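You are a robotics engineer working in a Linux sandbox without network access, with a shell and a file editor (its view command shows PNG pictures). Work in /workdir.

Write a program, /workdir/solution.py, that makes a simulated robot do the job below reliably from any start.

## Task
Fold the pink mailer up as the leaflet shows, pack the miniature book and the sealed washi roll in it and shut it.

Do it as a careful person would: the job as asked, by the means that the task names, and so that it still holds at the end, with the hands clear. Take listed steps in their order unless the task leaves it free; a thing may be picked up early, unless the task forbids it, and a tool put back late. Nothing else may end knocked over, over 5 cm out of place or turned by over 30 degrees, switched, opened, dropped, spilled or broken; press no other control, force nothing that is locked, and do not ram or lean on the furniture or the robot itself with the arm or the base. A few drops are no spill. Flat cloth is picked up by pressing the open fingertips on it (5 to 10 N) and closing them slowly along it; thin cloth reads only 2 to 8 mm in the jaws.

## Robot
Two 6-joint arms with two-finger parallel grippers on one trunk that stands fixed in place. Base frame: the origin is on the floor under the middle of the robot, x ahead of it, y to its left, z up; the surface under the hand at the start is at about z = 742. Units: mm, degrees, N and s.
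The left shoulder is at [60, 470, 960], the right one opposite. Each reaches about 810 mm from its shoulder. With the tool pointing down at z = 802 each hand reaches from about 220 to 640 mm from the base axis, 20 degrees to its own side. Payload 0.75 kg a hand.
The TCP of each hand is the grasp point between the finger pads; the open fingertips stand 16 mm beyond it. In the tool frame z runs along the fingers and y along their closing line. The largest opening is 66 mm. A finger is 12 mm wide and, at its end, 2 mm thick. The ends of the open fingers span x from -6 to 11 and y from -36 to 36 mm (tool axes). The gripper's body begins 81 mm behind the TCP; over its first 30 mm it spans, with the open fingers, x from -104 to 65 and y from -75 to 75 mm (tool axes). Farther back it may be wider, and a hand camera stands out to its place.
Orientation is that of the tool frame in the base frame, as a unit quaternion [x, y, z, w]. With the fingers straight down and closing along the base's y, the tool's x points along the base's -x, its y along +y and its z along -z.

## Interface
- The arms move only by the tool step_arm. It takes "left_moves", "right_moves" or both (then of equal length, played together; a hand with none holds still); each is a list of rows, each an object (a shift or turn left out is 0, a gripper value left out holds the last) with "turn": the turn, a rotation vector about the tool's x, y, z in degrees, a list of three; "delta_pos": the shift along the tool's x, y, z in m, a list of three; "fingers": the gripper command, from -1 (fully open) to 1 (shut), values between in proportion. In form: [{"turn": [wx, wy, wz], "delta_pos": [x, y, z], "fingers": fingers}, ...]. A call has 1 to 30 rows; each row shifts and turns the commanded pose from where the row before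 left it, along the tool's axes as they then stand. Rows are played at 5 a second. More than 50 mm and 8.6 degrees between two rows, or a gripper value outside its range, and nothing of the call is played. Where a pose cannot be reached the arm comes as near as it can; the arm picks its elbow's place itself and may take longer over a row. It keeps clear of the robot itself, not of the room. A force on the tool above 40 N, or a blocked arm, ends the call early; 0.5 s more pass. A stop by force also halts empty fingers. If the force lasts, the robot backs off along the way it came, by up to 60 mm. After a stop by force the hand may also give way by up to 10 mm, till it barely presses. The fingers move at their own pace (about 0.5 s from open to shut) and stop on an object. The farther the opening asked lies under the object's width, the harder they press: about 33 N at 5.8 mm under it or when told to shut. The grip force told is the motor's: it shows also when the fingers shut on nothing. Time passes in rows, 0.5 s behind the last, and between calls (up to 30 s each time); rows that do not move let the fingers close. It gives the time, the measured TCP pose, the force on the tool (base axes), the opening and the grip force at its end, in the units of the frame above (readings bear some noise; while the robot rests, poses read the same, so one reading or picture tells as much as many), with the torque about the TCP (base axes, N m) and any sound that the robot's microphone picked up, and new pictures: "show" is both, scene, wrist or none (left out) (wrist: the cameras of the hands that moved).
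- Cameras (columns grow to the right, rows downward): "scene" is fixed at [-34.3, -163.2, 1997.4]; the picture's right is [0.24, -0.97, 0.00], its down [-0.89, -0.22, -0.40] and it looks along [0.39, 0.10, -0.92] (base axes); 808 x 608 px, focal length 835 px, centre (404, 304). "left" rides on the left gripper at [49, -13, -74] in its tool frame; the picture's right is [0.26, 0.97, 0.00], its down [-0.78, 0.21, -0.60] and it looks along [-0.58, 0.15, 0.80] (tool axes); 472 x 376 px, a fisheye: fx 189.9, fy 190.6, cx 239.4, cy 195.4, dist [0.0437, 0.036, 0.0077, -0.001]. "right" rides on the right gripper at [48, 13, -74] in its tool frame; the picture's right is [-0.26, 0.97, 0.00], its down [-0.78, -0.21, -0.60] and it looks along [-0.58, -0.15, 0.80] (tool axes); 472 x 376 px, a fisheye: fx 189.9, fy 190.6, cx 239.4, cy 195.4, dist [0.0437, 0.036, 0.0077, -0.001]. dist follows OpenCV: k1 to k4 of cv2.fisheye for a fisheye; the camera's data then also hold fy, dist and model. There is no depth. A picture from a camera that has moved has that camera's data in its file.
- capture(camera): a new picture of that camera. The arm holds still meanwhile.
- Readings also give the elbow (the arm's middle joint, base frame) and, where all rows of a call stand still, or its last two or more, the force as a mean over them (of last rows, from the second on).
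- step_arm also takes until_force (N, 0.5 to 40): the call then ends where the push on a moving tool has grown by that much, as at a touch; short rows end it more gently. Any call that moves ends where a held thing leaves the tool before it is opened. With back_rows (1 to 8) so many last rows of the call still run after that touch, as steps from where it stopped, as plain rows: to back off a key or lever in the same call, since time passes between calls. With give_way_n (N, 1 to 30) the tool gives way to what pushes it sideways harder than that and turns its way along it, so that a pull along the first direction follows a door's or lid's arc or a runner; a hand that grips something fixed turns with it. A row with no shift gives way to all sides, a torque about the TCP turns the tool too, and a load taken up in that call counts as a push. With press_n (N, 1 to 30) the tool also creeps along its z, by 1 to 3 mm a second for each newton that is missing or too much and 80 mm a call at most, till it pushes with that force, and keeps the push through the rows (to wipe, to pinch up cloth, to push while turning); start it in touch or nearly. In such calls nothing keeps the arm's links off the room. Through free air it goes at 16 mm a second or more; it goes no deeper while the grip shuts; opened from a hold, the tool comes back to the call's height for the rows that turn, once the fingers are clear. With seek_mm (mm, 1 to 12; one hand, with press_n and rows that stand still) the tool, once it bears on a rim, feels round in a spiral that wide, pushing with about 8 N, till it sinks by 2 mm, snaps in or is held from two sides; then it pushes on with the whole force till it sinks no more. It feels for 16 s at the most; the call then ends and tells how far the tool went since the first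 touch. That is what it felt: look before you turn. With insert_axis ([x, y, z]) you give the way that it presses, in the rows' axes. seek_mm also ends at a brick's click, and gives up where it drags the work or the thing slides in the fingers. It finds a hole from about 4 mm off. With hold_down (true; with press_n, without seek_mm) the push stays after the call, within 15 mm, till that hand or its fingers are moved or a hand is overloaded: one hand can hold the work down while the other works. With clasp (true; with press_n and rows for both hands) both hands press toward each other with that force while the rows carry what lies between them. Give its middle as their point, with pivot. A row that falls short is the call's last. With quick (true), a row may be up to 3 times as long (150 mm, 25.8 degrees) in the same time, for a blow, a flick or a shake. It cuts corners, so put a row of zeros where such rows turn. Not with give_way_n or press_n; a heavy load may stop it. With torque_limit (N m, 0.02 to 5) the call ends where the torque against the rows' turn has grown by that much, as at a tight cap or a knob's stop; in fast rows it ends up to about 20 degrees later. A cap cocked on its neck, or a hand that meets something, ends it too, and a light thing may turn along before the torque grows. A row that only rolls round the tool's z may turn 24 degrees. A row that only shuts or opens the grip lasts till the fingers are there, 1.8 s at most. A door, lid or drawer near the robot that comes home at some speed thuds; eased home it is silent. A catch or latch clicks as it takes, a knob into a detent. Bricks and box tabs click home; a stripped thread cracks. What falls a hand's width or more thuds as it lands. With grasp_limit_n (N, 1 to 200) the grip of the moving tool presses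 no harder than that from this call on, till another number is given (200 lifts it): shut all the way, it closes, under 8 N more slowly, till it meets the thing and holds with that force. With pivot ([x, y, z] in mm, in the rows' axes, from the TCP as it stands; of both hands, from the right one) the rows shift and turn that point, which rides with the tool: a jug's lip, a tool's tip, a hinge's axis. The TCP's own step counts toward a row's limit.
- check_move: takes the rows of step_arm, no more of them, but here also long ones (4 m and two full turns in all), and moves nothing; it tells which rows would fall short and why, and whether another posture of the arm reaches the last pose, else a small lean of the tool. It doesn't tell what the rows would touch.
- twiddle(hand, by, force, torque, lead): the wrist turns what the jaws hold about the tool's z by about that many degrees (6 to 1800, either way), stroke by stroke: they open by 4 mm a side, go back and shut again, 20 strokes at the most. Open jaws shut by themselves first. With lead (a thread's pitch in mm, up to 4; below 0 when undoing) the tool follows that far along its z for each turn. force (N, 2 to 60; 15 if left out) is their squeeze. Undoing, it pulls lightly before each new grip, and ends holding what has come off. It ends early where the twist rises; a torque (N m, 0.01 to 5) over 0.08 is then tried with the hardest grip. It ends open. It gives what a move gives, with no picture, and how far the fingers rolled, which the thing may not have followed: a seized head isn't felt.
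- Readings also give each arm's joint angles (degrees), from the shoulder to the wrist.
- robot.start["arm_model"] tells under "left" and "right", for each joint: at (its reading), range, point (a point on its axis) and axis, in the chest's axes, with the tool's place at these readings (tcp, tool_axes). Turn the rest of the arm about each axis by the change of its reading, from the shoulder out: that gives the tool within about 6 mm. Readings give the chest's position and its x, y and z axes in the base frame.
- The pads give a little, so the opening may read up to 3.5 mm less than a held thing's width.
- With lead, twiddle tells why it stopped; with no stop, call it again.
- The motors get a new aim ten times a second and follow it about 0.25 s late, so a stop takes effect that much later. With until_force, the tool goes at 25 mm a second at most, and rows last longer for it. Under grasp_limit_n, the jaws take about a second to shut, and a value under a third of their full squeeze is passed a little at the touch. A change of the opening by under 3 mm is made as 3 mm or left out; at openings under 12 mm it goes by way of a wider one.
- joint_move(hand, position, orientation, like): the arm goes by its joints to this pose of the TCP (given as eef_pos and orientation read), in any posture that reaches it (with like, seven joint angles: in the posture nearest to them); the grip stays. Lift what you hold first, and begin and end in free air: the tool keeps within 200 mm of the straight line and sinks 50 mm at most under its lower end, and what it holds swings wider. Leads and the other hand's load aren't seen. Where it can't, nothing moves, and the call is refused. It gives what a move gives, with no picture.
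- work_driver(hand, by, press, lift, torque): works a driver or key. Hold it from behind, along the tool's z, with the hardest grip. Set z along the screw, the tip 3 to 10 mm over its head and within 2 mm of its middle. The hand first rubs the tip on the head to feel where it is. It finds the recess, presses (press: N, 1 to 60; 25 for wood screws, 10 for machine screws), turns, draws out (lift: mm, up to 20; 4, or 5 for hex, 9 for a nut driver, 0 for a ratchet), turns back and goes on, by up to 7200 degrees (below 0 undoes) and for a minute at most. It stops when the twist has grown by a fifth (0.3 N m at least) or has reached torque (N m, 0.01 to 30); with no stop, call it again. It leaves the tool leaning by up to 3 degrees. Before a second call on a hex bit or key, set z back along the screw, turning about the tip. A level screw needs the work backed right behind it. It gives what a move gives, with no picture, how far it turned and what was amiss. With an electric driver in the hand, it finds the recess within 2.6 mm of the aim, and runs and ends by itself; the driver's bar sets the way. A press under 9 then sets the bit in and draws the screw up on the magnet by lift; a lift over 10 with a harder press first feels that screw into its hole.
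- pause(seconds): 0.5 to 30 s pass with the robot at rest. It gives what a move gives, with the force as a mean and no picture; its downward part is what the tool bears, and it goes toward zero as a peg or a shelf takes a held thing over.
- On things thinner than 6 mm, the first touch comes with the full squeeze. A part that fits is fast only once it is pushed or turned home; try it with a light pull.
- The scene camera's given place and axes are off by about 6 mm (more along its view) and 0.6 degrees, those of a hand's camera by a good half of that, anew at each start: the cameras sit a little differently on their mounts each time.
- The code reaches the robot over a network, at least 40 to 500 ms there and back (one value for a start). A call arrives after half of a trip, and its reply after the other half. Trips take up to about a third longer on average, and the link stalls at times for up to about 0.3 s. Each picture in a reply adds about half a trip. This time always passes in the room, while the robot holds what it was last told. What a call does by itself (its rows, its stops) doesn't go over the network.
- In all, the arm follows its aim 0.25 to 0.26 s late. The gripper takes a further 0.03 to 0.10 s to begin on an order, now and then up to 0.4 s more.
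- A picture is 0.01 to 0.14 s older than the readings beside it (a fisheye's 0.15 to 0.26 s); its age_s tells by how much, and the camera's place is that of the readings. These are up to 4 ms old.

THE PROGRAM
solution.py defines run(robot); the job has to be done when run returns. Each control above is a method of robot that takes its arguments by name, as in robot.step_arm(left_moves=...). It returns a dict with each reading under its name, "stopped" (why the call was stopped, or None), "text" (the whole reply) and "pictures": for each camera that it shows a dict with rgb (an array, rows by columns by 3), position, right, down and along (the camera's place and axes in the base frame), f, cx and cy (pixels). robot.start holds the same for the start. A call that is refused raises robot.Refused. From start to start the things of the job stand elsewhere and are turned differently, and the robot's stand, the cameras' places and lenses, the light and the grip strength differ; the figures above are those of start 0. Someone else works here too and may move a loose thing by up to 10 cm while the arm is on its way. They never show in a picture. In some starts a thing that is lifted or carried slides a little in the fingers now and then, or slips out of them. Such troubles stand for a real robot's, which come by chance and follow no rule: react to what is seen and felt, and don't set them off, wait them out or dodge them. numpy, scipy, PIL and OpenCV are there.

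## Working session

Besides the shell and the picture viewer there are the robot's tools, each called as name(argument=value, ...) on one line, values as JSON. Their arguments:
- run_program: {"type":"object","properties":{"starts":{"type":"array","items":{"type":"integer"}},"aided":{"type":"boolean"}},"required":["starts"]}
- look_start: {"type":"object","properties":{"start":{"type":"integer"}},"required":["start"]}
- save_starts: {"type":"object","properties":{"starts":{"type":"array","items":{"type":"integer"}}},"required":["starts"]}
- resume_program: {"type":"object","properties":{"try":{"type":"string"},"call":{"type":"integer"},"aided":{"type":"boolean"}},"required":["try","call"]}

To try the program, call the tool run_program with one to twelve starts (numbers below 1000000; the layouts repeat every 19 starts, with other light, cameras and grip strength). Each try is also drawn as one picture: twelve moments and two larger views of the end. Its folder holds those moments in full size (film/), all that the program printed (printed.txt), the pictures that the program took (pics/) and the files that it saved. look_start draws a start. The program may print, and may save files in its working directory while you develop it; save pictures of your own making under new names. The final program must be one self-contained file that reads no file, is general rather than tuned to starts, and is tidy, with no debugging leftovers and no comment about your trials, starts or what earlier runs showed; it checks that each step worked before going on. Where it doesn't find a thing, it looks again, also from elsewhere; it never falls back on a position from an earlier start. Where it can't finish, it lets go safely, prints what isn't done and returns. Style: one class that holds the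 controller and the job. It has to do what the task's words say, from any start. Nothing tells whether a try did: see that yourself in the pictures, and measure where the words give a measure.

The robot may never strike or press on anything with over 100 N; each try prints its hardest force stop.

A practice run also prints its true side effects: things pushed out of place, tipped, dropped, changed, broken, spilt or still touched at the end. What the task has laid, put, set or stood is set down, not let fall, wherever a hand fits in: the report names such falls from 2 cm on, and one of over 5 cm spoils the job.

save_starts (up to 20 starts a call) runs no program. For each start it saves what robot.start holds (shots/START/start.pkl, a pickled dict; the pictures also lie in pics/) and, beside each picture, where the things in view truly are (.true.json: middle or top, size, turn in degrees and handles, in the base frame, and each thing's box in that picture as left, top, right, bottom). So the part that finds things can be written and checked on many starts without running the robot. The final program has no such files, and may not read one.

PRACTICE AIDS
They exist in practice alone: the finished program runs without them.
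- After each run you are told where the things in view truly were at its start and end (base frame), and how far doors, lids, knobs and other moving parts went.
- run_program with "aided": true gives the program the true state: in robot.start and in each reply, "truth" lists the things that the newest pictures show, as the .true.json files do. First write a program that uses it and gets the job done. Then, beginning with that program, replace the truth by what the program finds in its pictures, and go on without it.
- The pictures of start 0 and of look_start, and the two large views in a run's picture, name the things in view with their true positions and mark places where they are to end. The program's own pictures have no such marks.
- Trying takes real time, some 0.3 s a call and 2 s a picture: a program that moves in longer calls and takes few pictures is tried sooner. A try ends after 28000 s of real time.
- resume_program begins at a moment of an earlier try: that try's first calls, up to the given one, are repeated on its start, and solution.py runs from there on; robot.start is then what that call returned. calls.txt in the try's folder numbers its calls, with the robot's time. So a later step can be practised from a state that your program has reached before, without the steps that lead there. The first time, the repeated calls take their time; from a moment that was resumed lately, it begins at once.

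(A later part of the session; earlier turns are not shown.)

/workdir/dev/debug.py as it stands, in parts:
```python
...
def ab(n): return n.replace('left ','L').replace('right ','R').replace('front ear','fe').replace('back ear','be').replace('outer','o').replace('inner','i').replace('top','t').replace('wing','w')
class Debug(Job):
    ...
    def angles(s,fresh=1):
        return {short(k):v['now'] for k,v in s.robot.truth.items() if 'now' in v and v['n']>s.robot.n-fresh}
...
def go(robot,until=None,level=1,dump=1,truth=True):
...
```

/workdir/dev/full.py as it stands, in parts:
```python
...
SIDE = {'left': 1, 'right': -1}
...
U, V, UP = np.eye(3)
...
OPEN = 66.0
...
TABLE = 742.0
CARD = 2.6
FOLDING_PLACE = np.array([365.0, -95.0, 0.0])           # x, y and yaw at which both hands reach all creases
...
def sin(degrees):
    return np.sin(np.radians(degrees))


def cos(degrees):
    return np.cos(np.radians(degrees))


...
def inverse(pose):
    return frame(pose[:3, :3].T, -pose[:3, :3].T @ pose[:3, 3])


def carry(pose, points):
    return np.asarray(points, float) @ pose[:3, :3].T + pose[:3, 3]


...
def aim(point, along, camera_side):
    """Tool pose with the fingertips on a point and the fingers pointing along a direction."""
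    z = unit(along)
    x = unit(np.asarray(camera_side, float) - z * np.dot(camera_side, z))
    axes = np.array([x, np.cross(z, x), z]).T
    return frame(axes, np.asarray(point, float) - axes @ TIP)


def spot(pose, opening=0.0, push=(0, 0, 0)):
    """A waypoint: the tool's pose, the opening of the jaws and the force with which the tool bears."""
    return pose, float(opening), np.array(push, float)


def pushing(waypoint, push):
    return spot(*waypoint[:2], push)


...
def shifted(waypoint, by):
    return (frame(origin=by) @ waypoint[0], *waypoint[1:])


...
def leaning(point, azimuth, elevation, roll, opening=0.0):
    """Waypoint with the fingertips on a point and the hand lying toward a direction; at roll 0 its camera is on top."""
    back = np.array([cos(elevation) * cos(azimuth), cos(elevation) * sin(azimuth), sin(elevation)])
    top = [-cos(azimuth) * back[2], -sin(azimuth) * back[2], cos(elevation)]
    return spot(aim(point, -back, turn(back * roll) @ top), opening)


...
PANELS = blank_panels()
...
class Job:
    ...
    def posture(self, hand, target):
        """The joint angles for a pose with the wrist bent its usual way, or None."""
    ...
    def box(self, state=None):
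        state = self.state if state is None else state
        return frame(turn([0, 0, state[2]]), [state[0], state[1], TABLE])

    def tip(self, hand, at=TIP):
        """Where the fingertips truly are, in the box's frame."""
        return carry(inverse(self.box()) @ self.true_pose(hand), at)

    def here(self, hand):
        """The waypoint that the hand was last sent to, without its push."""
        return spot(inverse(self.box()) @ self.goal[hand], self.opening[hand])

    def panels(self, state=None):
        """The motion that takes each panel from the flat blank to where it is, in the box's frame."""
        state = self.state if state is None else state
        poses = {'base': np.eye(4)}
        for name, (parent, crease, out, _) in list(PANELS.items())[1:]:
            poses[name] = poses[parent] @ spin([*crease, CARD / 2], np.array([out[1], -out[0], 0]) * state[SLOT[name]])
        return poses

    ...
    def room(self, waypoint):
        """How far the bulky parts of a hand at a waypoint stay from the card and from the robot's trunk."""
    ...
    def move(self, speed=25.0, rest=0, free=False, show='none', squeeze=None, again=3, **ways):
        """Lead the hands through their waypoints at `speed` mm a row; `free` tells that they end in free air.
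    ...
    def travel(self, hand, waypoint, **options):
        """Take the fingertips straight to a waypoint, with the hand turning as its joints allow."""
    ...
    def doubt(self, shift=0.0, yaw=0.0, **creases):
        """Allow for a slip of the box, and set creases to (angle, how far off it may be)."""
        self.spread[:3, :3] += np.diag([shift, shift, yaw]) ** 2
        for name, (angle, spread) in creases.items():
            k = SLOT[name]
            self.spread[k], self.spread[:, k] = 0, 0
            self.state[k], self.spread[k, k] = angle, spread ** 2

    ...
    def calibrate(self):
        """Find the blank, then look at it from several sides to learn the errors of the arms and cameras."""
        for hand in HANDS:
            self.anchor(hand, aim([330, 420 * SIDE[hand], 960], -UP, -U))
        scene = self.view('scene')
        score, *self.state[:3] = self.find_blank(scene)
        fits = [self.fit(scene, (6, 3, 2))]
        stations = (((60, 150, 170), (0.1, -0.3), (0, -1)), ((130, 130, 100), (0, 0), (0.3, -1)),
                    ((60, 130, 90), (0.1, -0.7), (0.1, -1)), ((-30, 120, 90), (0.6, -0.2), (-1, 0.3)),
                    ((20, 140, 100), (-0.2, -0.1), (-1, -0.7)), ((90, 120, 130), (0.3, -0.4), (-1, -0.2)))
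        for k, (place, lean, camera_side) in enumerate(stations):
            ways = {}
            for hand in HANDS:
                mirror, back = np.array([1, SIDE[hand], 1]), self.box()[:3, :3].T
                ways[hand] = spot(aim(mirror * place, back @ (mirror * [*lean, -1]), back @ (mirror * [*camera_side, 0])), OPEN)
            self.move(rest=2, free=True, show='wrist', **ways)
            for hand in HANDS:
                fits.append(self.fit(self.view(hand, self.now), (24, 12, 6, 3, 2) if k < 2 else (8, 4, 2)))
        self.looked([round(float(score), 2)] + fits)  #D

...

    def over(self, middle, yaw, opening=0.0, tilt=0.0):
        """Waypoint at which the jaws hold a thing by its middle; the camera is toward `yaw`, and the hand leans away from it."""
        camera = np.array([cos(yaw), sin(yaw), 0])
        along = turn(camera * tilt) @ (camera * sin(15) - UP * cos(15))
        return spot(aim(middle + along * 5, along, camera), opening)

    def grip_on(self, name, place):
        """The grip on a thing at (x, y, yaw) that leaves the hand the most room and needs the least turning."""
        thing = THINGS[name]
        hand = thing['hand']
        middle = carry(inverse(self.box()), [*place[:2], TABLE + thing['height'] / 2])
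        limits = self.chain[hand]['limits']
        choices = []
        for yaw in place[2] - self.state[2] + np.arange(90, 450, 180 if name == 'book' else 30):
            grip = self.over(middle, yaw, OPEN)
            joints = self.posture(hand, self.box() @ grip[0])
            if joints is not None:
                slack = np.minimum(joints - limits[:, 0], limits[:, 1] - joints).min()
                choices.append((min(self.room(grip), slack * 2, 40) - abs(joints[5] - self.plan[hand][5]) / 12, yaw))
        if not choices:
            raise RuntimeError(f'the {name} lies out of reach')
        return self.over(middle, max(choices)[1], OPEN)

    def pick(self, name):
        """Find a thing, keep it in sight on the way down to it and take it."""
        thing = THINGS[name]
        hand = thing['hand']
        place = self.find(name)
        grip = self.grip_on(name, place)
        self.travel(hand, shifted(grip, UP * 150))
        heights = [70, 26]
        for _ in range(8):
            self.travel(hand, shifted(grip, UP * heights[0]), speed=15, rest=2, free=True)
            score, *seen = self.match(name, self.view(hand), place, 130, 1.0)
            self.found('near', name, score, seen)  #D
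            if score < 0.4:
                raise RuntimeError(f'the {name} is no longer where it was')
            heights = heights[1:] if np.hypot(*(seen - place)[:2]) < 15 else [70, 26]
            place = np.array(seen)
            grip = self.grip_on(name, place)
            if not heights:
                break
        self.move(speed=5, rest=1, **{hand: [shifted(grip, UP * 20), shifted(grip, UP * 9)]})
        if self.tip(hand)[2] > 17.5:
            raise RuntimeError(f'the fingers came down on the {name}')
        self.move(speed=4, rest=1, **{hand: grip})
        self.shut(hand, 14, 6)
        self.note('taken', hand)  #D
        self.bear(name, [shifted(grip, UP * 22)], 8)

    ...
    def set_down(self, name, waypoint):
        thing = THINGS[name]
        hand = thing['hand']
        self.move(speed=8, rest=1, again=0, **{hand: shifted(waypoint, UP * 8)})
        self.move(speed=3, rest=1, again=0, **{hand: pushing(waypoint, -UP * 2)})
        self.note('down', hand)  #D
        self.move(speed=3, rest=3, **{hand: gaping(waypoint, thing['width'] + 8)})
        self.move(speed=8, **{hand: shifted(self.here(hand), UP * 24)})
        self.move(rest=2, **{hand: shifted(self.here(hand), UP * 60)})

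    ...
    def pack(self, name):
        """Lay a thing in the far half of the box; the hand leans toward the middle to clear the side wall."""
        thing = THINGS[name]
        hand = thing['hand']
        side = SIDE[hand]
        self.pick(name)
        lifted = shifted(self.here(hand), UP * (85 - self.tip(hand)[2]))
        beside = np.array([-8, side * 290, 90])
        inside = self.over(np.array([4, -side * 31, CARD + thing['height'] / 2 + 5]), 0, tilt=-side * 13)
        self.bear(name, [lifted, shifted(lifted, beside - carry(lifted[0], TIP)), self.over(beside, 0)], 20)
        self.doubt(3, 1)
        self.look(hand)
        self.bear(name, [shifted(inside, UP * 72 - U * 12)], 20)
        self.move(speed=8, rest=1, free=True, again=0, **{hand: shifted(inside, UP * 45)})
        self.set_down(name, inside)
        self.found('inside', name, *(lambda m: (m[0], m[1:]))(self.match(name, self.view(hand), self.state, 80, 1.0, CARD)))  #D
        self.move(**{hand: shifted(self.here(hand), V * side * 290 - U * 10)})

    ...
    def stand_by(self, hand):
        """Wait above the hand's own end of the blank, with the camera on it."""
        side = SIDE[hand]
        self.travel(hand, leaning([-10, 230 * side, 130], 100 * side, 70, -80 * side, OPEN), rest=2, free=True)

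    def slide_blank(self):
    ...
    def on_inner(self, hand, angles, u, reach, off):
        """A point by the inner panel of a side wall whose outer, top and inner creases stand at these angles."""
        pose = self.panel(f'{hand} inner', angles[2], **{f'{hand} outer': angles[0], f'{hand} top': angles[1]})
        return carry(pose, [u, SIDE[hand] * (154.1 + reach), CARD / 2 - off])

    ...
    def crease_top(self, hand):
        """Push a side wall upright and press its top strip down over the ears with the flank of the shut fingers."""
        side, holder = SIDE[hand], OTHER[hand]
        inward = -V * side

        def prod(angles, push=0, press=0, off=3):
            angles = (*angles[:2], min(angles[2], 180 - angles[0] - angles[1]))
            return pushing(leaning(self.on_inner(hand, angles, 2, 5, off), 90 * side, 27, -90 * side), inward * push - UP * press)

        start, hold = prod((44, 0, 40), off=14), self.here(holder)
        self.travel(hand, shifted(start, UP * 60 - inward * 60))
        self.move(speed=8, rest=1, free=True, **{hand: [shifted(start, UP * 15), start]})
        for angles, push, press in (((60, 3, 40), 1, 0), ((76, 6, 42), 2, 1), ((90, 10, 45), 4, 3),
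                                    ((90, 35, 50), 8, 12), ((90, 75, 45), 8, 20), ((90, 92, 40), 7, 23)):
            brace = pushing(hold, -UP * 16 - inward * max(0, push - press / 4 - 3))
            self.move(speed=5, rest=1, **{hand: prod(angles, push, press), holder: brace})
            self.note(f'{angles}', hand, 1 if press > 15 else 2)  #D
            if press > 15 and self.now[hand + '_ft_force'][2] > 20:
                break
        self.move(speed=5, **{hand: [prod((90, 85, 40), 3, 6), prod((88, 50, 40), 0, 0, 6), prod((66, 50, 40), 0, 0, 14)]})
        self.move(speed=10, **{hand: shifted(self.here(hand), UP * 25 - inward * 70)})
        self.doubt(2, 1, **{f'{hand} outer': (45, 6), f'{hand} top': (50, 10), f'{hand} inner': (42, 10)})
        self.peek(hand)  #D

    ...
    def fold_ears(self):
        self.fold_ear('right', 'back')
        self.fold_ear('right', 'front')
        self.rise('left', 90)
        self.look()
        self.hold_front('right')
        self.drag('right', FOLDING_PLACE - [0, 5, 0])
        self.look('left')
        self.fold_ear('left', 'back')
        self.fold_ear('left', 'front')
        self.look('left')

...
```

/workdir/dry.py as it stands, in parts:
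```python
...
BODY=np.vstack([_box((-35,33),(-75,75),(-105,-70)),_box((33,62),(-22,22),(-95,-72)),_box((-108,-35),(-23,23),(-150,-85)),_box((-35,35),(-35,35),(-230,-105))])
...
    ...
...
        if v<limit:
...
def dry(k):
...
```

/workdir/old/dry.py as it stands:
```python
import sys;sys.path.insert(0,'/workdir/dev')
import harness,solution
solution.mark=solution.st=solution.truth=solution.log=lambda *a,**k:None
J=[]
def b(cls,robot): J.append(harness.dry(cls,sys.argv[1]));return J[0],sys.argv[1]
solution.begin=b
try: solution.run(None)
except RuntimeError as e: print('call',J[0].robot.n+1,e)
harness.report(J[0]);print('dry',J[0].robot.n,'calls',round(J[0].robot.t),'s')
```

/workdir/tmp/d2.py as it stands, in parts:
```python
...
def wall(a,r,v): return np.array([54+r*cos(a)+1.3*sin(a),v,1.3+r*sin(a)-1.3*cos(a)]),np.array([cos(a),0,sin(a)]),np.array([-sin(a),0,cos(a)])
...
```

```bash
        s.j.plan[hand]=s.j.posture(hand,frame(Rotation.from_quat(orientation).as_matrix(),position));return s.reply()
    def capture(s,**a): s.n+=1;return s.reply()
    pause=capture
class Dry(Job):
    note=keep=looked=peek=found=learn_lag=lambda *a:None
    def view(s,*a): return None
    def fit(s,*a): return 100,.2
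    def find_blank(s,v): return (.9,*s.blank)
    def match(s,name,view,centre,reach,cell,floor=0): s.width=THINGS[name]['width']-1;return (.9,*s.things[name])
    def set_down(s,name,w):
        Job.set_down(s,name,w);X=s.box()@w[0];s.things[name]=(*carry(X,TIP)[:2],np.degrees(np.arctan2(X[1,1],X[0,1])))
    def flag(s,what,v,limit):
        if v<limit:
            names=[f.name for f in traceback.extract_stack() if f.filename.endswith('full.py') and f.name not in('row','rows','move','bear','attempt','<lambda>')]
            k=('.'.join(names[-2:] if names[-1] in('travel','sweep','land','hold','rise','hold_down','feel','unwind') else names[-1:]),what);s.flags[k]=min(s.flags.get(k,999),v)
    def audit(s):
        if len(s.goal)<2: return
        c={h:carry(s.goal[h],np.vstack([BODY,fingers(s.opening[h])])) for h in HANDS}
        if np.linalg.norm(s.goal['left'][:3,3]-s.goal['right'][:3,3])<330: s.flag('hands',cKDTree(c['left']).query(c['right'])[0].min(),12)
        for h in HANDS:
            if s.last.get(h) is s.goal[h]: continue
            s.last[h]=s.goal[h];P=c[h];q=s.plan[h];L=s.chain[h]['limits'];pts=s.forward(h,q)[2]
            s.flag(h[0]+' low',P[:len(BODY),2].min()-TABLE,9);s.flag(h[0]+' x',P[P[:,2]<860,0].min(initial=999),184)
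            s.flag(h[0]+' reach',610-np.linalg.norm(pts[4]-pts[1]),15);s.flag(h[0]+' j5',abs(q[4]),12);s.flag(h[0]+' lim',np.minimum(q-L[:,0],L[:,1]-q).min(),6)
            s.flag(h[0]+' card',s.room((inverse(s.box())@s.goal[h],)) if CARDS else 99,6)
            for o in s.obstacles:
                Q=carry(o[1],P);d=np.linalg.norm(Q-np.clip(Q,-o[2],o[2]),axis=1).min();s.flag(h[0]+' '+o[0],d,8)
CARDS='-c' in sys.argv
def dry(k):
    st=pickle.load(open(f'/workdir/shots/{k}/start.pkl','rb'));T=json.load(open(f'/workdir/shots/{k}/pics/000_scene.true.json'))['things']
    r=Fake(st);j=r.j=Dry(r);N={t['name']:t for t in T};m=N['pink mailer']
    j.blank=(*m['centre'][:2],m['yaw']+90);j.things={n:(*N[f]['centre'][:2],N[f]['yaw']) for n,f in(('book','miniature book'),('roll','sealed washi roll'))}
    j.flags={};j.last={};j.width=0
    j.obstacles=[(t['name'][-7:],inverse(frame(turn([0,0,t['yaw']]),t['centre'])),np.array(t['size'])/2) for t in T if 'centre' in t and not any(w in t['name'] for w in('mailer','miniature','washi'))]
    try:
        for name in j.STEPS: getattr(j,name)()
        e=''
    except RuntimeError as x: e=f'FAILED {x} {[f.name for f in traceback.extract_tb(x.__traceback__)][1:]}'
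    return k,e,j.flags,r.n,round(r.t)
if __name__=='__main__':
    from multiprocessing import Pool
    ks=[int(a) for a in sys.argv[1:] if a.isdigit()] or range(19)
    R=Pool(min(len(ks),os.cpu_count())).map(dry,ks);A={}
    for k,e,f,n,t in R:
        if e: print(k,e)
        for key,v in f.items(): A.setdefault(key,[]).append((round(v),k))
    for key,v in A.items(): print(*key,'min',min(v),'n',len(v))
    print('calls',R[0][3],'time',R[0][4])
E
nproc; time OMP_NUM_THREADS=1 python3 dry.py 10 -c
```

```text
2
lever l card min (-6, 10) n 1
lever l x min (182, 10) n 1
land.feel l card min (4, 10) n 1
lift_wall.hold_down l card min (4, 10) n 1
lift_wall.sweep r card min (0, 10) n 1
lift_wall.unwind r card min (0, 10) n 1
lift_wall r card min (0, 10) n 1
lift_wall.rise l card min (4, 10) n 1
crease_back_wall r card min (0, 10) n 1
crease_back_wall.sweep r card min (0, 10) n 1
fold_ear.sweep r card min (5, 10) n 1
fold_ear r card min (3, 10) n 1
hold_front.hold r card min (0, 10) n 1
drag r card min (0, 10) n 1
fold_ear l card min (3, 10) n 1
crease_top r card min (0, 10) n 1
crease_top l card min (0, 10) n 1
seat_wall l card min (0, 10) n 1
seat_wall hands min (10, 10) n 1
let_go r card min (0, 10) n 1
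hold_front.hold l card min (0, 10) n 1
drag l card min (0, 10) n 1
raise_wall r card min (0, 10) n 1
seat_wall r card min (0, 10) n 1
let_go l card min (0, 10) n 1
set_down l card min (0, 10) n 1
set_down r card min (0, 10) n 1
crease_tuck r card min (0, 10) n 1
crease_wing r card min (6, 10) n 1
hold.travel r card min (5, 10) n 1
crease_wing l card min (6, 10) n 1
shut_lid.travel l reach min (13, 10) n 1
shut_lid l card min (0, 10) n 1
calls 429 time 847
real	0m9.445s
user	0m9.238s
sys	0m0.108s
```

```bash
cd /workdir && python3 - <<'E'
s=open('dry.py').read()
s=s.replace("""            s.flag(h[0]+' card',s.room((inverse(s.box())@s.goal[h],)) if CARDS else 99,6)
""","""            if CARDS:
                where=[f.name for f in traceback.extract_stack()]
                Q=carry(inverse(s.box()),P if 'pack' in where else P[:len(BODY)])
                for n,X in s.panels().items():
                    if n=='base': continue
                    o=np.array(PANELS[n][3]);l=carry(inverse(X),Q)
                    s.flag(h[0]+' '+ab(n),np.linalg.norm(l-np.clip(l,[*o.min(0),0],[*o.max(0),CARD]),axis=1).min(),9 if 'pack' in where else 4)
""")
open('dry.py','w').write(s)
E
export OMP_NUM_THREADS=1; python3 dry.py 10 2 -c; python3 dry.py
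```

```text
lever l x min (182, 2) n 2
lift_wall.unwind r Rw min (0, 2) n 2
crease_back_wall.sweep r Rw min (1, 2) n 2
fold_ear r Rw min (0, 2) n 2
fold_ear l Lw min (0, 2) n 2
seat_wall hands min (10, 2) n 2
raise_wall r Rw min (2, 2) n 2
raise_wall r tuck min (2, 2) n 2
set_down l front min (6, 2) n 2
set_down l Rfe min (8, 2) n 2
set_down l Rt min (5, 2) n 2
set_down l Ri min (4, 2) n 2
set_down r front min (7, 2) n 2
set_down r Lfe min (7, 2) n 2
set_down r Lt min (4, 2) n 2
set_down r Li min (2, 2) n 2
shut_lid.travel l reach min (13, 2) n 2
shut_lid l tuck min (0, 2) n 2
calls 429 time 847multiprocessing.pool.RemoteTraceback: 
"""
Traceback (most recent call last):
  File "/workdir/dry.py", line 68, in dry
    j.obstacles=[(t['name'][-7:],inverse(frame(turn([0,0,t['yaw']]),t['centre'])),np.array(t['size'])/2) for t in T if 'centre' in t and not any(w in t['name'] for w in('mailer','miniature','washi'))]
                                                         ~^^^^^^^
KeyError: 'yaw'
"""

The above exception was the direct cause of the following exception:

Traceback (most recent call last):
  File "/workdir/dry.py", line 77, in <module>
    R=Pool(min(len(ks),os.cpu_count())).map(dry,ks);A={}
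KeyError: 'yaw'
```

```bash
cd /workdir && sed -i "s/inverse(frame(turn(\[0,0,t\['yaw'\]\])/inverse(frame(turn([0,0,t.get('yaw',0)])/; s/if 'centre' in t and not any/if 'centre' in t and len(t.get('size',[]))==3 and not any/" dry.py && python3 - <<'E'
s=open('dev/full.py').read()
s=s.replace("np.array([4, -side * 31, CARD + thing['height'] / 2 + 5]), 0, tilt=-side * 13)","np.array([5, -side * 30, CARD + thing['height'] / 2 + 6]), 0, tilt=-side * 16)")
s=s.replace("thing['width'] + 8)","thing['width'] + 6)")
open('dev/full.py','w').write(s)
E
export OMP_NUM_THREADS=1; python3 dry.py 10 -c | grep -e set_down -e pack; python3 dry.py
```

```text
set_down l front min (2, 10) n 1
set_down l Ri min (9, 10) n 1
set_down r front min (3, 10) n 1
set_down r Lt min (9, 10) n 1
set_down r Li min (8, 10) n 1
4 FAILED the left hand has no posture for [587. 111. 910.] ['pack_things', 'pack', 'pick', 'travel']
11 FAILED the left hand cannot reach [512.  47. 872.] ['calibrate', 'move', 'rows', 'row']
lever l x min (182, 0) n 18
crease_back_wall r lim min (6, 0) n 8
seat_wall hands min (10, 0) n 18
shut_lid.travel l reach min (13, 0) n 17
crease_top l t-shirt min (0, 4) n 2
slide_blank.rise hands min (7, 9) n 2
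fold_ear l t-shirt min (7, 12) n 1
calls 429 time 843
```

```bash
cd /workdir && python3 - <<'E'
s=open('dev/full.py').read()
def rep(a,b,n=1):
    global s
    assert s.count(a)>=1,a
    s=s.replace(a,b)
rep("np.array([5, -side * 30, CARD + thing['height'] / 2 + 6]), 0, tilt=-side * 16)","np.array([4, -side * 30, CARD + thing['height'] / 2 + 6]), 0, tilt=-side * 15)")
rep("def over(self, middle, yaw, opening=0.0, tilt=0.0):","def over(self, middle, yaw, opening=0.0, tilt=0.0, lean=13):")
rep("(camera * sin(15) - UP * cos(15))\n        return spot(aim(middle + along * 5,","(camera * sin(lean) - UP * cos(lean))\n        return spot(aim(middle + along * 3,")
rep("""        for yaw in place[2] - self.state[2] + np.arange(90, 450, 180 if name == 'book' else 30):
            grip = self.over(middle, yaw, OPEN)
            joints = self.posture(hand, self.box() @ grip[0])
            if joints is not None:
                slack = np.minimum(joints - limits[:, 0], limits[:, 1] - joints).min()
                choices.append((min(self.room(grip), slack * 2, 40) - abs(joints[5] - self.plan[hand][5]) / 12, yaw))
        if not choices:
            raise RuntimeError(f'the {name} lies out of reach')
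        return self.over(middle, max(choices)[1], OPEN)
""","""        for lean in (13, 30):
            for yaw in place[2] - self.state[2] + np.arange(90, 450, 180 if name == 'book' else 30):
                grip = self.over(middle, yaw, OPEN, lean=lean)
                joints = self.posture(hand, self.box() @ shifted(grip, UP * 80)[0])
                if joints is not None:
                    slack = np.minimum(joints - limits[:, 0], limits[:, 1] - joints).min()
                    choices.append((min(self.room(grip), slack * 2, 30) - abs(joints[5] - self.plan[hand][5]) / 15 - lean, yaw, lean))
        if not choices:
            raise RuntimeError(f'the {name} lies out of reach')
        _, yaw, lean = max(choices)
        return self.over(middle, yaw, OPEN, lean=lean)
""")
rep("self.travel(hand, shifted(grip, UP * 150))","self.travel(hand, shifted(grip, UP * 130 + V * SIDE[hand] * 60))")
rep("if self.tip(hand)[2] > 17.5:","if self.tip(hand)[2] > 17.5:")
rep("[shifted(grip, UP * 20), shifted(grip, UP * 9)]","[shifted(grip, UP * 20), shifted(grip, UP * 4)]")
rep("if self.tip(hand)[2] > 17.5:","if self.tip(hand)[2] > thing['height'] - 2:")
rep("""                mirror, back = np.array([1, SIDE[hand], 1]), self.box()[:3, :3].T
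                ways[hand] = spot(aim(mirror * place, back @ (mirror * [*lean, -1]), back @ (mirror * [*camera_side, 0])), OPEN)
""","""                mirror = np.array([1, SIDE[hand], 1])
                pose = aim(middle + mirror * place, mirror * [*lean, -1], mirror * [*camera_side, 0])
                ways[hand] = spot(inverse(self.box()) @ pose, OPEN)
""")
rep("""        for k, (place, lean, camera_side) in enumerate(stations):
""","""        middle = np.array([np.clip(self.state[0], 300, 350), np.clip(self.state[1], -40, 40), TABLE])
        for k, (place, lean, camera_side) in enumerate(stations):
""")
rep("""        self.travel(hand, leaning([-10, 230 * side, 130], 100 * side, 70, -80 * side, OPEN), rest=2, free=True)
""","""        y = side * max(side * self.state[1], side * FOLDING_PLACE[1]) + side * 230
        pose = leaning([345, y, TABLE + 130], 100 * side, 70, -80 * side)[0]
        self.travel(hand, spot(inverse(self.box()) @ pose, OPEN), rest=2, free=True)
""")
rep("FOLDING_PLACE - [0, 5, 0]","FOLDING_PLACE - [0, 25, 0]")
open('dev/full.py','w').write(s)
E
export OMP_NUM_THREADS=1; python3 dry.py 10 -c | grep -e set_down -e pack; python3 dry.py
```

```text
set_down l front min (8, 10) n 1
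set_down r front min (8, 10) n 1
set_down r Li min (9, 10) n 1
lever l x min (182, 0) n 19
crease_back_wall r lim min (6, 0) n 8
raise_wall l reach min (4, 16) n 19
raise_wall l lim min (0, 1) n 19
seat_wall hands min (10, 0) n 19
shut_lid.travel l reach min (13, 0) n 19
pick l lim min (5, 2) n 1
crease_top l t-shirt min (2, 4) n 2
pick l t-shirt min (0, 4) n 2
pick.travel l t-shirt min (3, 4) n 1
calls 429 time 842
```

```bash
cd /workdir && python3 - <<'E'
s=open('dev/full.py').read()
def rep(a,b,n=1):
    global s
    assert s.count(a)>=1,a
    s=s.replace(a,b)
rep("for lean in (13, 30)","for lean in (13, 23)")
rep("FOLDING_PLACE - [0, 25, 0]","FOLDING_PLACE - [0, 8, 0]")
rep("            return pushing(leaning(self.on_inner(hand, angles, 2, 5, off), 90 * side, 27, -90 * side), inward * push - UP * press)",
"""            elevation = np.interp(angles[0], [44, 76], [44, 27])
            return pushing(leaning(self.on_inner(hand, angles, 2, 5, off), 90 * side, elevation, -90 * side), inward * push - UP * press)""")
rep("shifted(start, UP * 60 - inward * 60))\n        self.move(speed=8","shifted(start, UP * 60 - inward * 40))\n        self.move(speed=8")
rep("shifted(self.here(hand), UP * 25 - inward * 70)})\n        self.doubt(2, 1, **{f'{hand} outer': (45","shifted(self.here(hand), UP * 35 - inward * 65)})\n        self.doubt(2, 1, **{f'{hand} outer': (45")
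open('dev/full.py','w').write(s)
E
export OMP_NUM_THREADS=1; python3 dry.py 1 2 4 11 12 16 18 3
cat > solution.py <<'E'
import sys; sys.path.insert(0,'/workdir/dev')
from debug import *
def run(robot): go(robot)
E
```

```text
lever l x min (182, 1) n 8
crease_back_wall r lim min (6, 1) n 3
seat_wall hands min (10, 1) n 8
shut_lid.travel l reach min (13, 1) n 8
pick l lim min (5, 2) n 1
fold_ear l t-shirt min (8, 12) n 1
calls 429 time 839
```

run_program(starts=[1,4], aided=true)

```text
start 1: the program ran to its end; ended at 908 s after 470 calls; force stops 0; side effects: none; picture: runs/061_start1/film.png
truly, at the start (base frame, mm): pink mailer middle [318.0, 32.0, 743.0], turned -83.0 degrees; miniature book middle [523.0, -151.0, 751.0], turned 172.0 degrees; pink mailer inside top [322.0, 32.0, 745.0], turned -83.0 degrees; sealed washi roll middle [498.0, 223.0, 750.0], turned -109.0 degrees; pink mailer left back ear middle [386.0, 150.0, 743.0], turned to 0.0 degrees (shut 90.0, open 0.0); pink mailer left wall top middle [300.0, 181.0, 743.0], turned to 0.0 degrees (shut 90.0, open 0.0); pink mailer left outer wall middle [304.0, 149.0, 743.0], turned to -0.0 degrees (shut 90.0, open 0.0); pink mailer left inner wall middle [296.0, 213.0, 743.0], turned to 0.0 degrees (shut 90.0, open 0.0); pink mailer left lid wing middle [471.0, 150.0, 743.0], turned to 0.0 degrees (shut 90.0, open 0.0); pink mailer back wall middle [401.0, 42.0, 743.0], turned to -0.0 degrees (shut 90.0, open 0.0); pink mailer left front ear middle [223.0, 130.0, 743.0], turned to -0.0 degrees (shut 90.0, open 0.0); pink mailer right inner wall middle [341.0, -150.0, 743.0], turned to 0.0 degrees (shut 90.0, open 0.0); pink mailer right wall top middle [337.0, -118.0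, 743.0], turned to 0.0 degrees (shut 90.0, open 0.0); pink mailer right outer wall middle [333.0, -85.0, 743.0], turned to -0.0 degrees (shut 90.0, open 0.0); pink mailer lid middle [482.0, 52.0, 743.0], turned to -0.0 degrees (shut 90.0, open 0.0); pink mailer right front ear middle [250.0, -86.0, 743.0], turned to -0.0 degrees (shut 90.0, open 0.0)
truly, at the end (base frame, mm): pink mailer middle [358.0, -90.0, 743.0], turned -88.0 degrees; miniature book middle [390.0, -21.0, 756.0], turned 92.0 degrees; pink mailer inside top [362.0, -90.0, 745.0], turned -88.0 degrees; sealed washi roll middle [393.0, -88.0, 754.0], turned 68.0 degrees; pink mailer left back ear middle [435.0, 22.0, 750.0], turned to -0.2 degrees (shut 90.0, open 0.0); pink mailer left outer wall middle [353.0, 28.0, 744.0], turned to 0.8 degrees (shut 90.0, open 0.0); pink mailer back wall middle [440.0, -86.0, 750.0], turned to 13.0 degrees (shut 90.0, open 0.0); pink mailer left wall top middle [352.0, 61.0, 744.0], turned to 0.0 degrees (shut 90.0, open 0.0); pink mailer left front ear middle [277.0, 16.0, 761.0], turned to -1.4 degrees (shut 90.0, open 0.0); pink mailer front wall middle [281.0, -93.0, 762.0], turned to 39.2 degrees (shut 90.0, open 0.0); pink mailer left inner wall middle [350.0, 93.0, 750.0], turned to 9.9 degrees (shut 90.0, open 0.0); pink mailer left lid wing middle [517.0, 15.0, 768.0], turned to 0.5 degrees (shut 90.0, open 0.0); pink mailer lid middle [520.0, -83.0, 768.0], turned to -0.6 degrees (shut 90.0, open 0.0); pink mailer right back ear middle [442.0, -195.0, 754.0], turned to 10.6 degrees (shut 90.0, open 0.0); pink mailer right outer wall middle [362.0, -208.0, 744.0], turned to 0.1 degrees (shut 90.0, open 0.0); pink mailer right front ear middle [291.0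, -199.0, 768.0], turned to 20.7 degrees (shut 90.0, open 0.0)
truly, parts that move: pink mailer left back ear turns from 90 (shut) to 0 (open) degrees: 0 at the start, -2 to 0.2 on the way, -0.2 at the end; pink mailer left wall top turns from 90 (shut) to 0 (open) degrees: 0 at the start, -2 to 9.6 on the way, 0 at the end; pink mailer left outer wall turns from 90 (shut) to 0 (open) degrees: -0 at the start, -2.3 to 3 on the way, 0.8 at the end; pink mailer left inner wall turns from 90 (shut) to 0 (open) degrees: 0 at the start, 0 to 33.9 on the way, 9.9 at the end; pink mailer left lid wing turns from 90 (shut) to 0 (open) degrees: 0 at the start, 0 to 0.6 on the way, 0.5 at the end; pink mailer back wall turns from 90 (shut) to 0 (open) degrees: -0 at the start, -0.1 to 96 on the way, 13 at the end; pink mailer left front ear turns from 90 (shut) to 0 (open) degrees: -0 at the start, -3.2 to 0.5 on the way, -1.4 at the end; pink mailer right inner wall turns from 90 (shut) to 0 (open) degrees: 0 at the start, 0 to 43.3 on the way, 14 at the end
~  (374) (90, 35, 50) [-13.2 -70.   58.8] op0.0 F[-2 -2  3] 
 (376) (90, 75, 45) [-16.9 -70.3 46. ] op0.0 F[-3 -2 2] @357,-93 y2
 (378) (90, 92, 40) [-16.4 -72.7 41.3] op0.0 F[0 1 2] @357,-93 y2
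 (382) after crease_top  @357,-93 y2
~  (385) 55 [  -1.8 -125.    56.5] op61.5 F[-2 -3  1] 
~  (386) 72 [  -3.3 -101.8   64.9] op61.5 F[-2 -3  0] 
~  (387) 90 [ -5.5 -75.2  66.8] op61.5 F[-2 -3  0] 
~  (388) (92.5, 52, 50, 40, 24) [ -4.1 -68.5  59.7] op49.6 F[-2 -4  1] 
~  (389) (89.5, 50, 44, 0, 15) [ -3.6 -62.3  51.3] op43.9 F[-3 -4  1] 
~  (390) (89.5, 36, 40, 0, 10) [ -3.7 -64.1  37.8] op40.8 F[-4 -3  1] 
~  (391) (89.5, 23, 33, 0, 8) [ -1.2 -66.1  26.8] op32.6 F[-1 -2  1] 
~  (392) (89.5, 14, 27, 0, 8) [ -3.7 -71.3  15.6] op27.5 F[0 2 3] 
 (394) pinched [-1.4 -84.5 18.1] op0.0 F[2 5 -2] @357,-93 y2
~  (395) drag 0 [ -1.4 -84.5  18.4] op0.0 F[ 3  4 -4] 
~  (396) drag 8 [ -5.5 -89.    8.7] op0.0 F[-1  0  1] 
~  (397) drag 14 [ -7.4 -91.    3.5] op0.0 F[-1  0  8] 
~  (398) drag 18 [ -7.3 -91.    3.3] op0.0 F[-2 -2 18] 
 (403) after seat_wall  @357,-93 y2
 (411) look (0,0.0) (46,0.3) [385.8 -61.1   1.7]  @357,-93 y2 | off Ri98/14 Rt82/-1 Li98/10 Ro90/0 Rfe90/21 Rbe90/11 Lt82/0 Lo93/0 Lbe90/-2 Lfe90/-1 front90/39
MARK pack_things call 412 t 799
 (416) find roll 0.83 [504. 216.   0.] [498.0, 223.0, 750.0] -109.0 0
 (419) near roll 0.8 [503. 217.   0.] [498.0, 223.0, 750.0] -109.0 0
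 (421) near roll 0.89 [503. 217.   0.] [498.0, 223.0, 750.0] -109.0 0
 (425) taken [124.6 274.2  3.9] op46.9 F[-4 3 3] @357,-93 y2
 (431) look (20,0.37) [394.5 -57.3   0.8]  @357,-93 y2 | off Ri98/14 Rt82/-1 Li98/10 Ro90/0 Rfe90/21 Rbe90/11 Lt82/0 Lo94/0 Lbe90/-2
 (436) down [ 5.5 -28.6 12.4] op46.9 F[1 -3 4] @358,-93 y2 t6
 (440) inside roll 0.69 [393.5 -87.3   0. ] [392.0, -82.0, 755.0] 71.0 4
 (445) find book 0.49 [ 268. -426.  -90.] [268.0, -426.0, 749.0] -89.0 0
 (448) near book 0.73 [ 266. -429.  -90.] [268.0, -426.0, 749.0] -89.0 0
 (450) near book 0.71 [ 266. -430.  -90.] [268.0, -426.0, 749.0] -89.0 0
 (454) taken [-136.2 -371.7  5.7] op51.3 F[0 0 3] @357,-90 y2
 (460) look (38,7.74) [393.8 -58.6   1.1]  @357,-90 y2 | off Ri98/14 Rt82/-1 Li98/10 Ro90/0 Rfe90/21 Rbe90/11 Lt82/0 Lo94/0 Lbe90/-2
 (465) down [4.1 30. 17.7] op51.3 F[-2 -1 8] back=2 @358,-90 y2
 (469) inside book 0.78 [393.8 -25.6 -88.5] [390.0, -21.0, 756.0] 92.0 3
FAILED the right hand cannot reach [ 388. -322.  855.] ['pack_things', 'pack', 'move', 'rows', 'row']
END front=39 back=13 Li=10 Rfe=21 Rbe=11 @358,-90 y2

start 4: the program ran to its end; ended at 159 s after 85 calls; force stops 0; side effects: none; picture: runs/061_start4/film.png
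truly, at the start (base frame, mm): pink mailer middle [354.0, -84.0, 743.0], turned -75.0 degrees; miniature book middle [502.0, -374.0, 751.0], turned 37.0 degrees; pink mailer inside top [358.0, -83.0, 745.0], turned -75.0 degrees; sealed washi roll middle [589.0, 106.0, 750.0], turned -93.0 degrees; pink mailer right inner wall middle [401.0, -261.0, 743.0], turned to 0.0 degrees (shut 90.0, open 0.0); pink mailer right wall top middle [393.0, -230.0, 743.0], turned to 0.0 degrees (shut 90.0, open 0.0); pink mailer right outer wall middle [385.0, -199.0, 743.0], turned to -0.0 degrees (shut 90.0, open 0.0); pink mailer right front ear middle [303.0, -211.0, 743.0], turned to -0.0 degrees (shut 90.0, open 0.0); pink mailer right back ear middle [462.0, -168.0, 743.0], turned to 0.0 degrees (shut 90.0, open 0.0); pink mailer right lid wing middle [540.0, -137.0, 743.0], turned to 0.0 degrees (shut 90.0, open 0.0); blue t-shirt middle [717.0, -386.0, 774.0], its own corners (two of the hem, then the upper outer ends) [[638.0, -390.0, 743.0], [710.0, -382.0, 743.0], [766.0, -484.0, 743.0], [662.0, -309.0, 743.0]], the middle of its top edge [801.0, -408.0, 747.0], 20% lying open; pink mailer front wall middle [274.0, -106.0, 743.0], turned to 0.0 degrees (shut 90.0, open 0.0); pink mailer back wall middle [435.0, -63.0, 743.0], turned to -0.0 degrees (shut 90.0, open 0.0); folded blue t-shirt middle [419.0, 270.0, 773.0], turned -89.0 degrees; folded blue t-shirt middle [429.0, 274.0, 752.0], turned -91.0 degrees; purple album page middle [524.0, -655.0, 756.0], turned -90.0 degrees
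truly, at the end (base frame, mm): pink mailer middle [363.0, -91.0, 744.0], turned -83.0 degrees; miniature book middle [269.0, -428.0, 751.0], turned 90.0 degrees; pink mailer inside top [367.0, -91.0, 745.0], turned -83.0 degrees; sealed washi roll middle [589.0, 106.0, 750.0], turned -93.0 degrees; pink mailer left inner wall middle [342.0, 90.0, 744.0], turned to 0.0 degrees (shut 90.0, open 0.0); pink mailer right inner wall middle [384.0, -273.0, 744.0], turned to -0.0 degrees (shut 90.0, open 0.0); pink mailer left wall top middle [346.0, 58.0, 744.0], turned to 0.0 degrees (shut 90.0, open 0.0); pink mailer right wall top middle [380.0, -241.0, 744.0], turned to -0.0 degrees (shut 90.0, open 0.0); pink mailer left outer wall middle [349.0, 26.0, 744.0], turned to 0.0 degrees (shut 90.0, open 0.0); folded blue t-shirt middle [419.0, 270.0, 773.0], turned -89.0 degrees; pink mailer right outer wall middle [377.0, -209.0, 744.0], turned to 0.0 degrees (shut 90.0, open 0.0); pink mailer right front ear middle [294.0, -209.0, 744.0], turned to 0.0 degrees (shut 90.0, open 0.0); pink mailer left back ear middle [432.0, 26.0, 744.0], turned to 0.0 degrees (shut 90.0, open 0.0); folded blue t-shirt middle [429.0, 274.0, 752.0], turned -91.0 degrees; pink mailer left front ear middle [269.0, 7.0, 744.0], turned to 0.0 degrees (shut 90.0, open 0.0); pink mailer right back ear middle [457.0, -190.0, 744.0], turned to 0.0 degrees (shut 90.0, open 0.0)
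truly, parts that move: pink mailer right inner wall turns from 90 (shut) to 0 (open) degrees: 0 at the start, 0 to 0 on the way, -0 at the end; pink mailer right wall top turns from 90 (shut) to 0 (open) degrees: 0 at the start, 0 to 0 on the way, -0 at the end; pink mailer right outer wall turns from 90 (shut) to 0 (open) degrees: -0 at the start, -0 to -0 on the way, 0 at the end; pink mailer right front ear turns from 90 (shut) to 0 (open) degrees: -0 at the start, -0 to -0 on the way, 0 at the end; pink mailer right back ear turns from 90 (shut) to 0 (open) degrees: 0 at the start, 0 to 0 on the way, 0 at the end; pink mailer right lid wing turns from 90 (shut) to 0 (open) degrees: 0 at the start, 0 to 0 on the way, 0 at the end; pink mailer front wall turns from 90 (shut) to 0 (open) degrees: 0 at the start, 0 to 0 on the way, 0 at the end; pink mailer back wall turns from 90 (shut) to 0 (open) degrees: -0 at the start, -0 to -0 on the way, -0 at the end
 (9) look 0.9 (216,0.1) (113,0.12) (123,0.17) (65,0.16) (81,0.22) (114,0.18) (159,0.24) (153,0.13) (165,0.1) (64,0.53) (79,0.15) (136,0.22) (142,0.18) [355.8 -85.8  14.7]  @354,-84 y15 
MARK make_room call 10 t 29
 (14) find book 0.5 [ 498. -376.   36.] [502.0, -374.0, 751.0] 37.0 0
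 (17) near book 0.78 [ 502.  -375.    37.5] [502.0, -374.0, 751.0] 37.0 0
 (19) near book 0.79 [ 502.  -376.    37.5] [502.0, -374.0, 751.0] 37.0 0
 (23) taken [ 65. -316.   5.5] op51.1 F[-4 1 3] @354,-84 y15
 (28) down [-173.1 -309.8  5.4] op51.1 F[1 0 6] @354,-84 y15
 (32) aside book 0.79 [ 269. -429.  -90.] [269.0, -428.0, 751.0] 90.0 0
 (35) look (134,0.2) (127,0.23) [355.7 -86.1  15. ]  @354,-84 y15 
MARK slide_blank call 36 t 65
 (47) look (115,0.17) (137,0.14) [359.8 -90.3  11.1]  @357,-89 y11 
 (59) look (124,0.18) (145,0.14) [361.2 -94.    8.8]  @359,-92 y9 
 (71) look (123,0.17) (146,0.11) [362.9 -93.4   7.6]  @361,-92 y8 
 (83) look (122,0.17) (149,0.11) [364.6 -93.2   6.8]  @363,-91 y7 
FAILED the blank does not follow the fingers ['slide_blank']
END  @363,-91 y7
```

```bash
cd /workdir
head -48 runs/061_start1/printed.txt | cut -c1-200
```

```text
 (9) look 0.92 (238,0.1) (140,0.15) (125,0.17) (81,0.17) (86,0.21) (137,0.18) (139,0.16) (163,0.2) (147,0.12) (78,0.47) (65,0.27) (127,0.35) (137,0.14) [322.1  26.9   6.5]  @318,32 y7 
MARK make_room call 10 t 30
 (14) find book 0.64 [ 524. -156.   -9.] [523.0, -151.0, 751.0] 172.0 0
 (17) near book 0.78 [ 525. -158.   -9.] [523.0, -151.0, 751.0] 172.0 0
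 (19) near book 0.79 [ 525. -158.   -9.] [523.0, -151.0, 751.0] 172.0 0
 (23) taken [180.5 -207.6  3.9] op51.3 F[-3 -2 4] @318,32 y7
 (28) down [-105.6 -447.7  4.4] op51.3 F[0 0 2] @318,32 y7
 (32) aside book 0.73 [ 266. -430.  -90.] [268.0, -426.0, 749.0] -89.0 0
 (35) look (113,0.3) (116,0.11) [322.4  27.    6.6]  @318,32 y7 
MARK slide_blank call 36 t 74
 (47) look (146,0.21) (118,0.19) [368.9 -89.1   0.5]  @367,-85 y1 
MARK bend_edges call 49 t 101
~  (55) pressed [  1.7 178.9   4.6] op66.0 F[ 1  0 25] 
~  (56) shut [  1.6 179.1   4.5] op65.6 F[ 0  2 26] 
 (58) tilted [ 0.8 169.4 24.1] op59.2 F[-1 5 20] Lt=9 Li=34 @368,-86 y1
 (62) look (199,0.19) (109,0.14) [359.7 -83.4  -2.4] Lt=-1 Li=12 @356,-79 y-2 
~  (67) pressed [  -0.7 -177.4    1.8] op66.0 F[ 1  1 19] 
~  (68) shut [  -0.8 -177.1    1.8] op65.3 F[ 1  0 22] 
 (70) tilted [ -0.3 -167.3  25. ] op59.5 F[-3 -5 19] Rt=8 Ri=43 @357,-77 y-2
 (74) look (204,0.19) (51,0.28) [359.8 -77.5  -2.2] Rt=1 Ri=18 @356,-73 y-2 
~  (79) pressed [  78.7 -106.     1.9] op57.5 F[-3 -3 21] 
~  (80) shut [  78.6 -105.7    1.9] op56.1 F[-1 -1 22] 
 (82) tilted [76.3 -94.9 11.6] op26.9 F[2 3 8] Rbe=8 @353,-79 y-2
 (86) look (217,0.18) (89,0.26) [362.1 -76.4  -2.3]  @359,-72 y-2 
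~  (91) pressed [ -79.  -104.4    2.1] op57.5 F[ 1  0 20] 
~  (92) shut [ -79.  -104.3    2.1] op56.8 F[ 1  0 22] 
 (94) tilted [-78.8 -97.9 19.3] op52.7 F[0 -3 18] Rfe=43 @360,-70 y-2
 (98) look (208,0.2) (118,0.24) [362.5 -74.6  -3. ] Rfe=18 @360,-70 y-2 
MARK lift_walls call 99 t 224
 (112) corner 1.0 88.2 [99. -69.2 28.7] op66.0 F[-5 -9 4] Rbe=29 @360,-70 y-2
~  (113) 12 f2.0 b1.9 [ 89.  -69.4  35. ] op66.0 F[ 5  1 -7] 
~  (114) 25 f3.7 b2.0 [ 77.6 -72.   41.3] op66.0 F[  6  -2 -10] 
~  (115) 38 f5.6 b0.3 [ 65.5 -76.3  47.5] op66.0 F[  6  -1 -10] 
~  (116) 50 f5.9 b-0.2 [ 54.  -80.4  50.3] op66.0 F[ 5 -4 -2] 
~  (117) 62 f5.7 b-1.1 [ 42.4 -83.5  51.2] op66.0 F[ 5 -5 -1] 
~  (118) 75 f5.0 b-2.3 [ 30.7 -86.4  49.2] op66.0 F[ 5 -2 -1] 
~  (119) 88 f3.9 b-2.6 [ 20.6 -86.6  43.7] op66.0 F[ 6  0 -6] 
~  (120) 100 f2.8 b0.6 [ 14.6 -87.2  44.7] op66.0 F[ 7  0 -6] 
 (126) look (35,0.05) (102,0.16) [361.  -76.1  -3. ] back=44 Rbe=15 @359,-70 y-3 | off Rbe8/15
 (138) corner 1.6 85.4 [-98.1 -66.5 28.6] op66.0 F[-1 -5 2] Rfe=34 @359,-70 y-3
~  (139) 12 f2.0 b1.6 [-95.7 -66.2  36.5] op66.0 F[ -1   0 -11] 
~  (140) 25 f3.5 b3.4 [-91.6 -66.8  43.9] op66.0 F[ -2  -2 -11] 
~  (141) 38 f6.0 b1.7 [-83.7 -67.5  53.3] op66.0 F[ -4  -3 -11] 
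~  (142) 50 f6.9 b-2.2 [-72.  -68.4  61.9] op66.0 F[-7 -5 -1] 
~  (143) 62 f5.9 b-2.2 [-62.5 -69.7  66.9] op66.0 F[-6 -4 -2] 
~  (144) 75 f4.9 b-0.4 [-53.4 -70.7  68.4] op66.0 F[-7 -4  0] 
~  (145) 88 f4.8 b-1.1 [-41.8 -72.   69.6] op66.0 F[-7 -6  1] 
~  (146) 100 f4.3 b-0.1 [-31.5 -72.5  69.6] op66.0 F[-7 -4  2] 
```

```bash
cd /workdir && sed -n 49,82p runs/061_start1/printed.txt | cut -c1-200; ls runs/061_start1/*.pkl | xargs -n1 basename | tr '\n' ' '
```

```text
 (152) look (81,0.21) (123,0.2) [366.  -74.4  -0.1] front=46 Rfe=20 @365,-70 y0 | off Rfe16/20
MARK crease_walls call 153 t 322
~  (161) 60 f0.5 b-3.0 [ 95.5 -61.3  73.6] op0.0 F[ 7  2 -4] 
~  (162) 75 f0.0 b-3.2 [ 75.7 -62.8  83.9] op0.0 F[ 5  3 -4] 
~  (163) 90 f0.0 b-5.0 [ 51.8 -63.3  90.4] op0.0 F[ 6  3 -4] 
~  (164) 102 f0.0 b-3.2 [ 34.6 -63.3  90.7] op0.0 F[ 6  2 -4] 
~  (165) 114 f0.0 b-4.2 [ 18.5 -64.5  77.5] op0.0 F[ 5  1 -4] 
~  (166) 126 f0.0 b-4.3 [  8.8 -63.8  61. ] op0.0 F[ 5  2 -3] 
~  (167) 138 f1.0 b-3.8 [  4.3 -63.1  44.7] op0.0 F[ 5  2 -2] 
~  (168) 148 f0.0 b-2.1 [  4.5 -64.   33. ] op0.0 F[ 5  3 -4] 
~  (169) 158 f0.0 b-1.5 [ -0.3 -63.5  24.6] op0.0 F[ 6  3 -4] 
~  (170) 166 f0.0 b-0.9 [ -3.6 -63.2  17.6] op0.0 F[ 5  3 -2] 
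~  (171) 166 f0.0 b-0.8 [ -3.6 -63.2  17.7] op0.0 F[ 4  2 -4] 
 (175) after crease_back_wall  @376,-74 y3
~  (179) 60 f0.5 b1.0 [-70.   21.1  45.3] op26.2 F[ 1  1 -4] 
~  (180) 75 f0.8 b1.0 [-57.   20.   53.3] op26.2 F[ 2  5 -2] 
~  (181) 90 f1.2 b1.1 [-43.7  19.5  56.1] op26.2 F[ 3  4 -3] 
~  (182) 102 f1.6 b0.1 [-32.1  19.   55.7] op26.2 F[ 1 -1  2] 
~  (183) 114 f1.6 b-0.5 [-21.3  19.8  52.8] op26.2 F[-2 -3  2] 
~  (184) 126 f1.4 b0.3 [-12.5  20.2  48. ] op26.2 F[-3 -2  2] 
~  (185) 138 f1.6 b-0.0 [-4.5 19.6 40.3] op26.2 F[-2 -3  2] 
~  (186) 144 f1.6 b-0.5 [-0.9 19.5 35.7] op26.2 F[-2 -4  3] 
~  (187) 148 f1.2 b0.9 [ 0.2 20.2 33.9] op26.2 F[-2 -4  2] 
~  (188) 152 f1.9 b0.9 [ 2.7 19.  31.2] op26.2 F[-3 -1  2] 
~  (189) 156 f2.5 b-0.3 [ 4.1 18.9 26.7] op26.2 F[-2 -2  1] 
 (194) after crease_front_wall front=38 back=28 @376,-74 y3
MARK fold_ears call 195 t 402
~  (198) 0 f0.5 b-4.3 [  56.1 -123.3   21.6] op6.8 F[ 4  0 -4] 
~  (199) 20 f0.0 b-3.1 [  50.9 -122.2   22.2] op21.4 F[ 3  0 -4] 
~  (200) 38 f0.0 b-3.5 [  44.7 -117.2   22.2] op33.0 F[ 3  0 -5] 
~  (201) 55 f0.0 b-3.7 [  39.3 -109.2   26.3] op41.5 F[0 0 2] 
~  (202) 72 f0.0 b-2.8 [ 36.8 -98.6  34.8] op47.3 F[0 1 3] 
~  (203) 90 f0.0 b-2.3 [ 37.4 -85.5  39.4] op50.3 F[-3 -1  2] 
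~  (204) 106 f0.0 b-1.1 [ 37.2 -74.4  41. ] op47.3 F[-2 -2  3] 
view003s.pkl view004l.pkl view004r.pkl view005l.pkl view005r.pkl view006l.pkl view006r.pkl view007l.pkl view007r.pkl view008l.pkl view008r.pkl view009l.pkl view009r.pkl view013r.pkl view014s.pkl view017r.pkl view019r.pkl view032r.pkl view034l.pkl view035r.pkl view046l.pkl view047r.pkl view061l.pkl view062r.pkl view073l.pkl view074r.pkl view085l.pkl view086r.pkl view097l.pkl view098r.pkl view125l.pkl view126r.pkl view151l.pkl view152r.pkl view174r.pkl view175s.pkl view193r.pkl view194s.pkl view211r.pkl view212s.pkl view228r.pkl view229s.pkl view232l.pkl view233r.pkl view243l.pkl view259l.pkl view260s.pkl view276l.pkl view277s.pkl view278l.pkl view296l.pkl view297s.pkl view311l.pkl view312s.pkl view332l.pkl view333s.pkl view337l.pkl view338r.pkl view349r.pkl view367r.pkl view368s.pkl view381r.pkl view382s.pkl view402r.pkl view403s.pkl view410l.pkl view411r.pkl view415l.pkl view416s.pkl view419l.pkl view421l.pkl view431l.pkl view440l.pkl view444r.pkl view445s.pkl view448r.pkl view450r.pkl view460r.pkl view469r.pkl 
```

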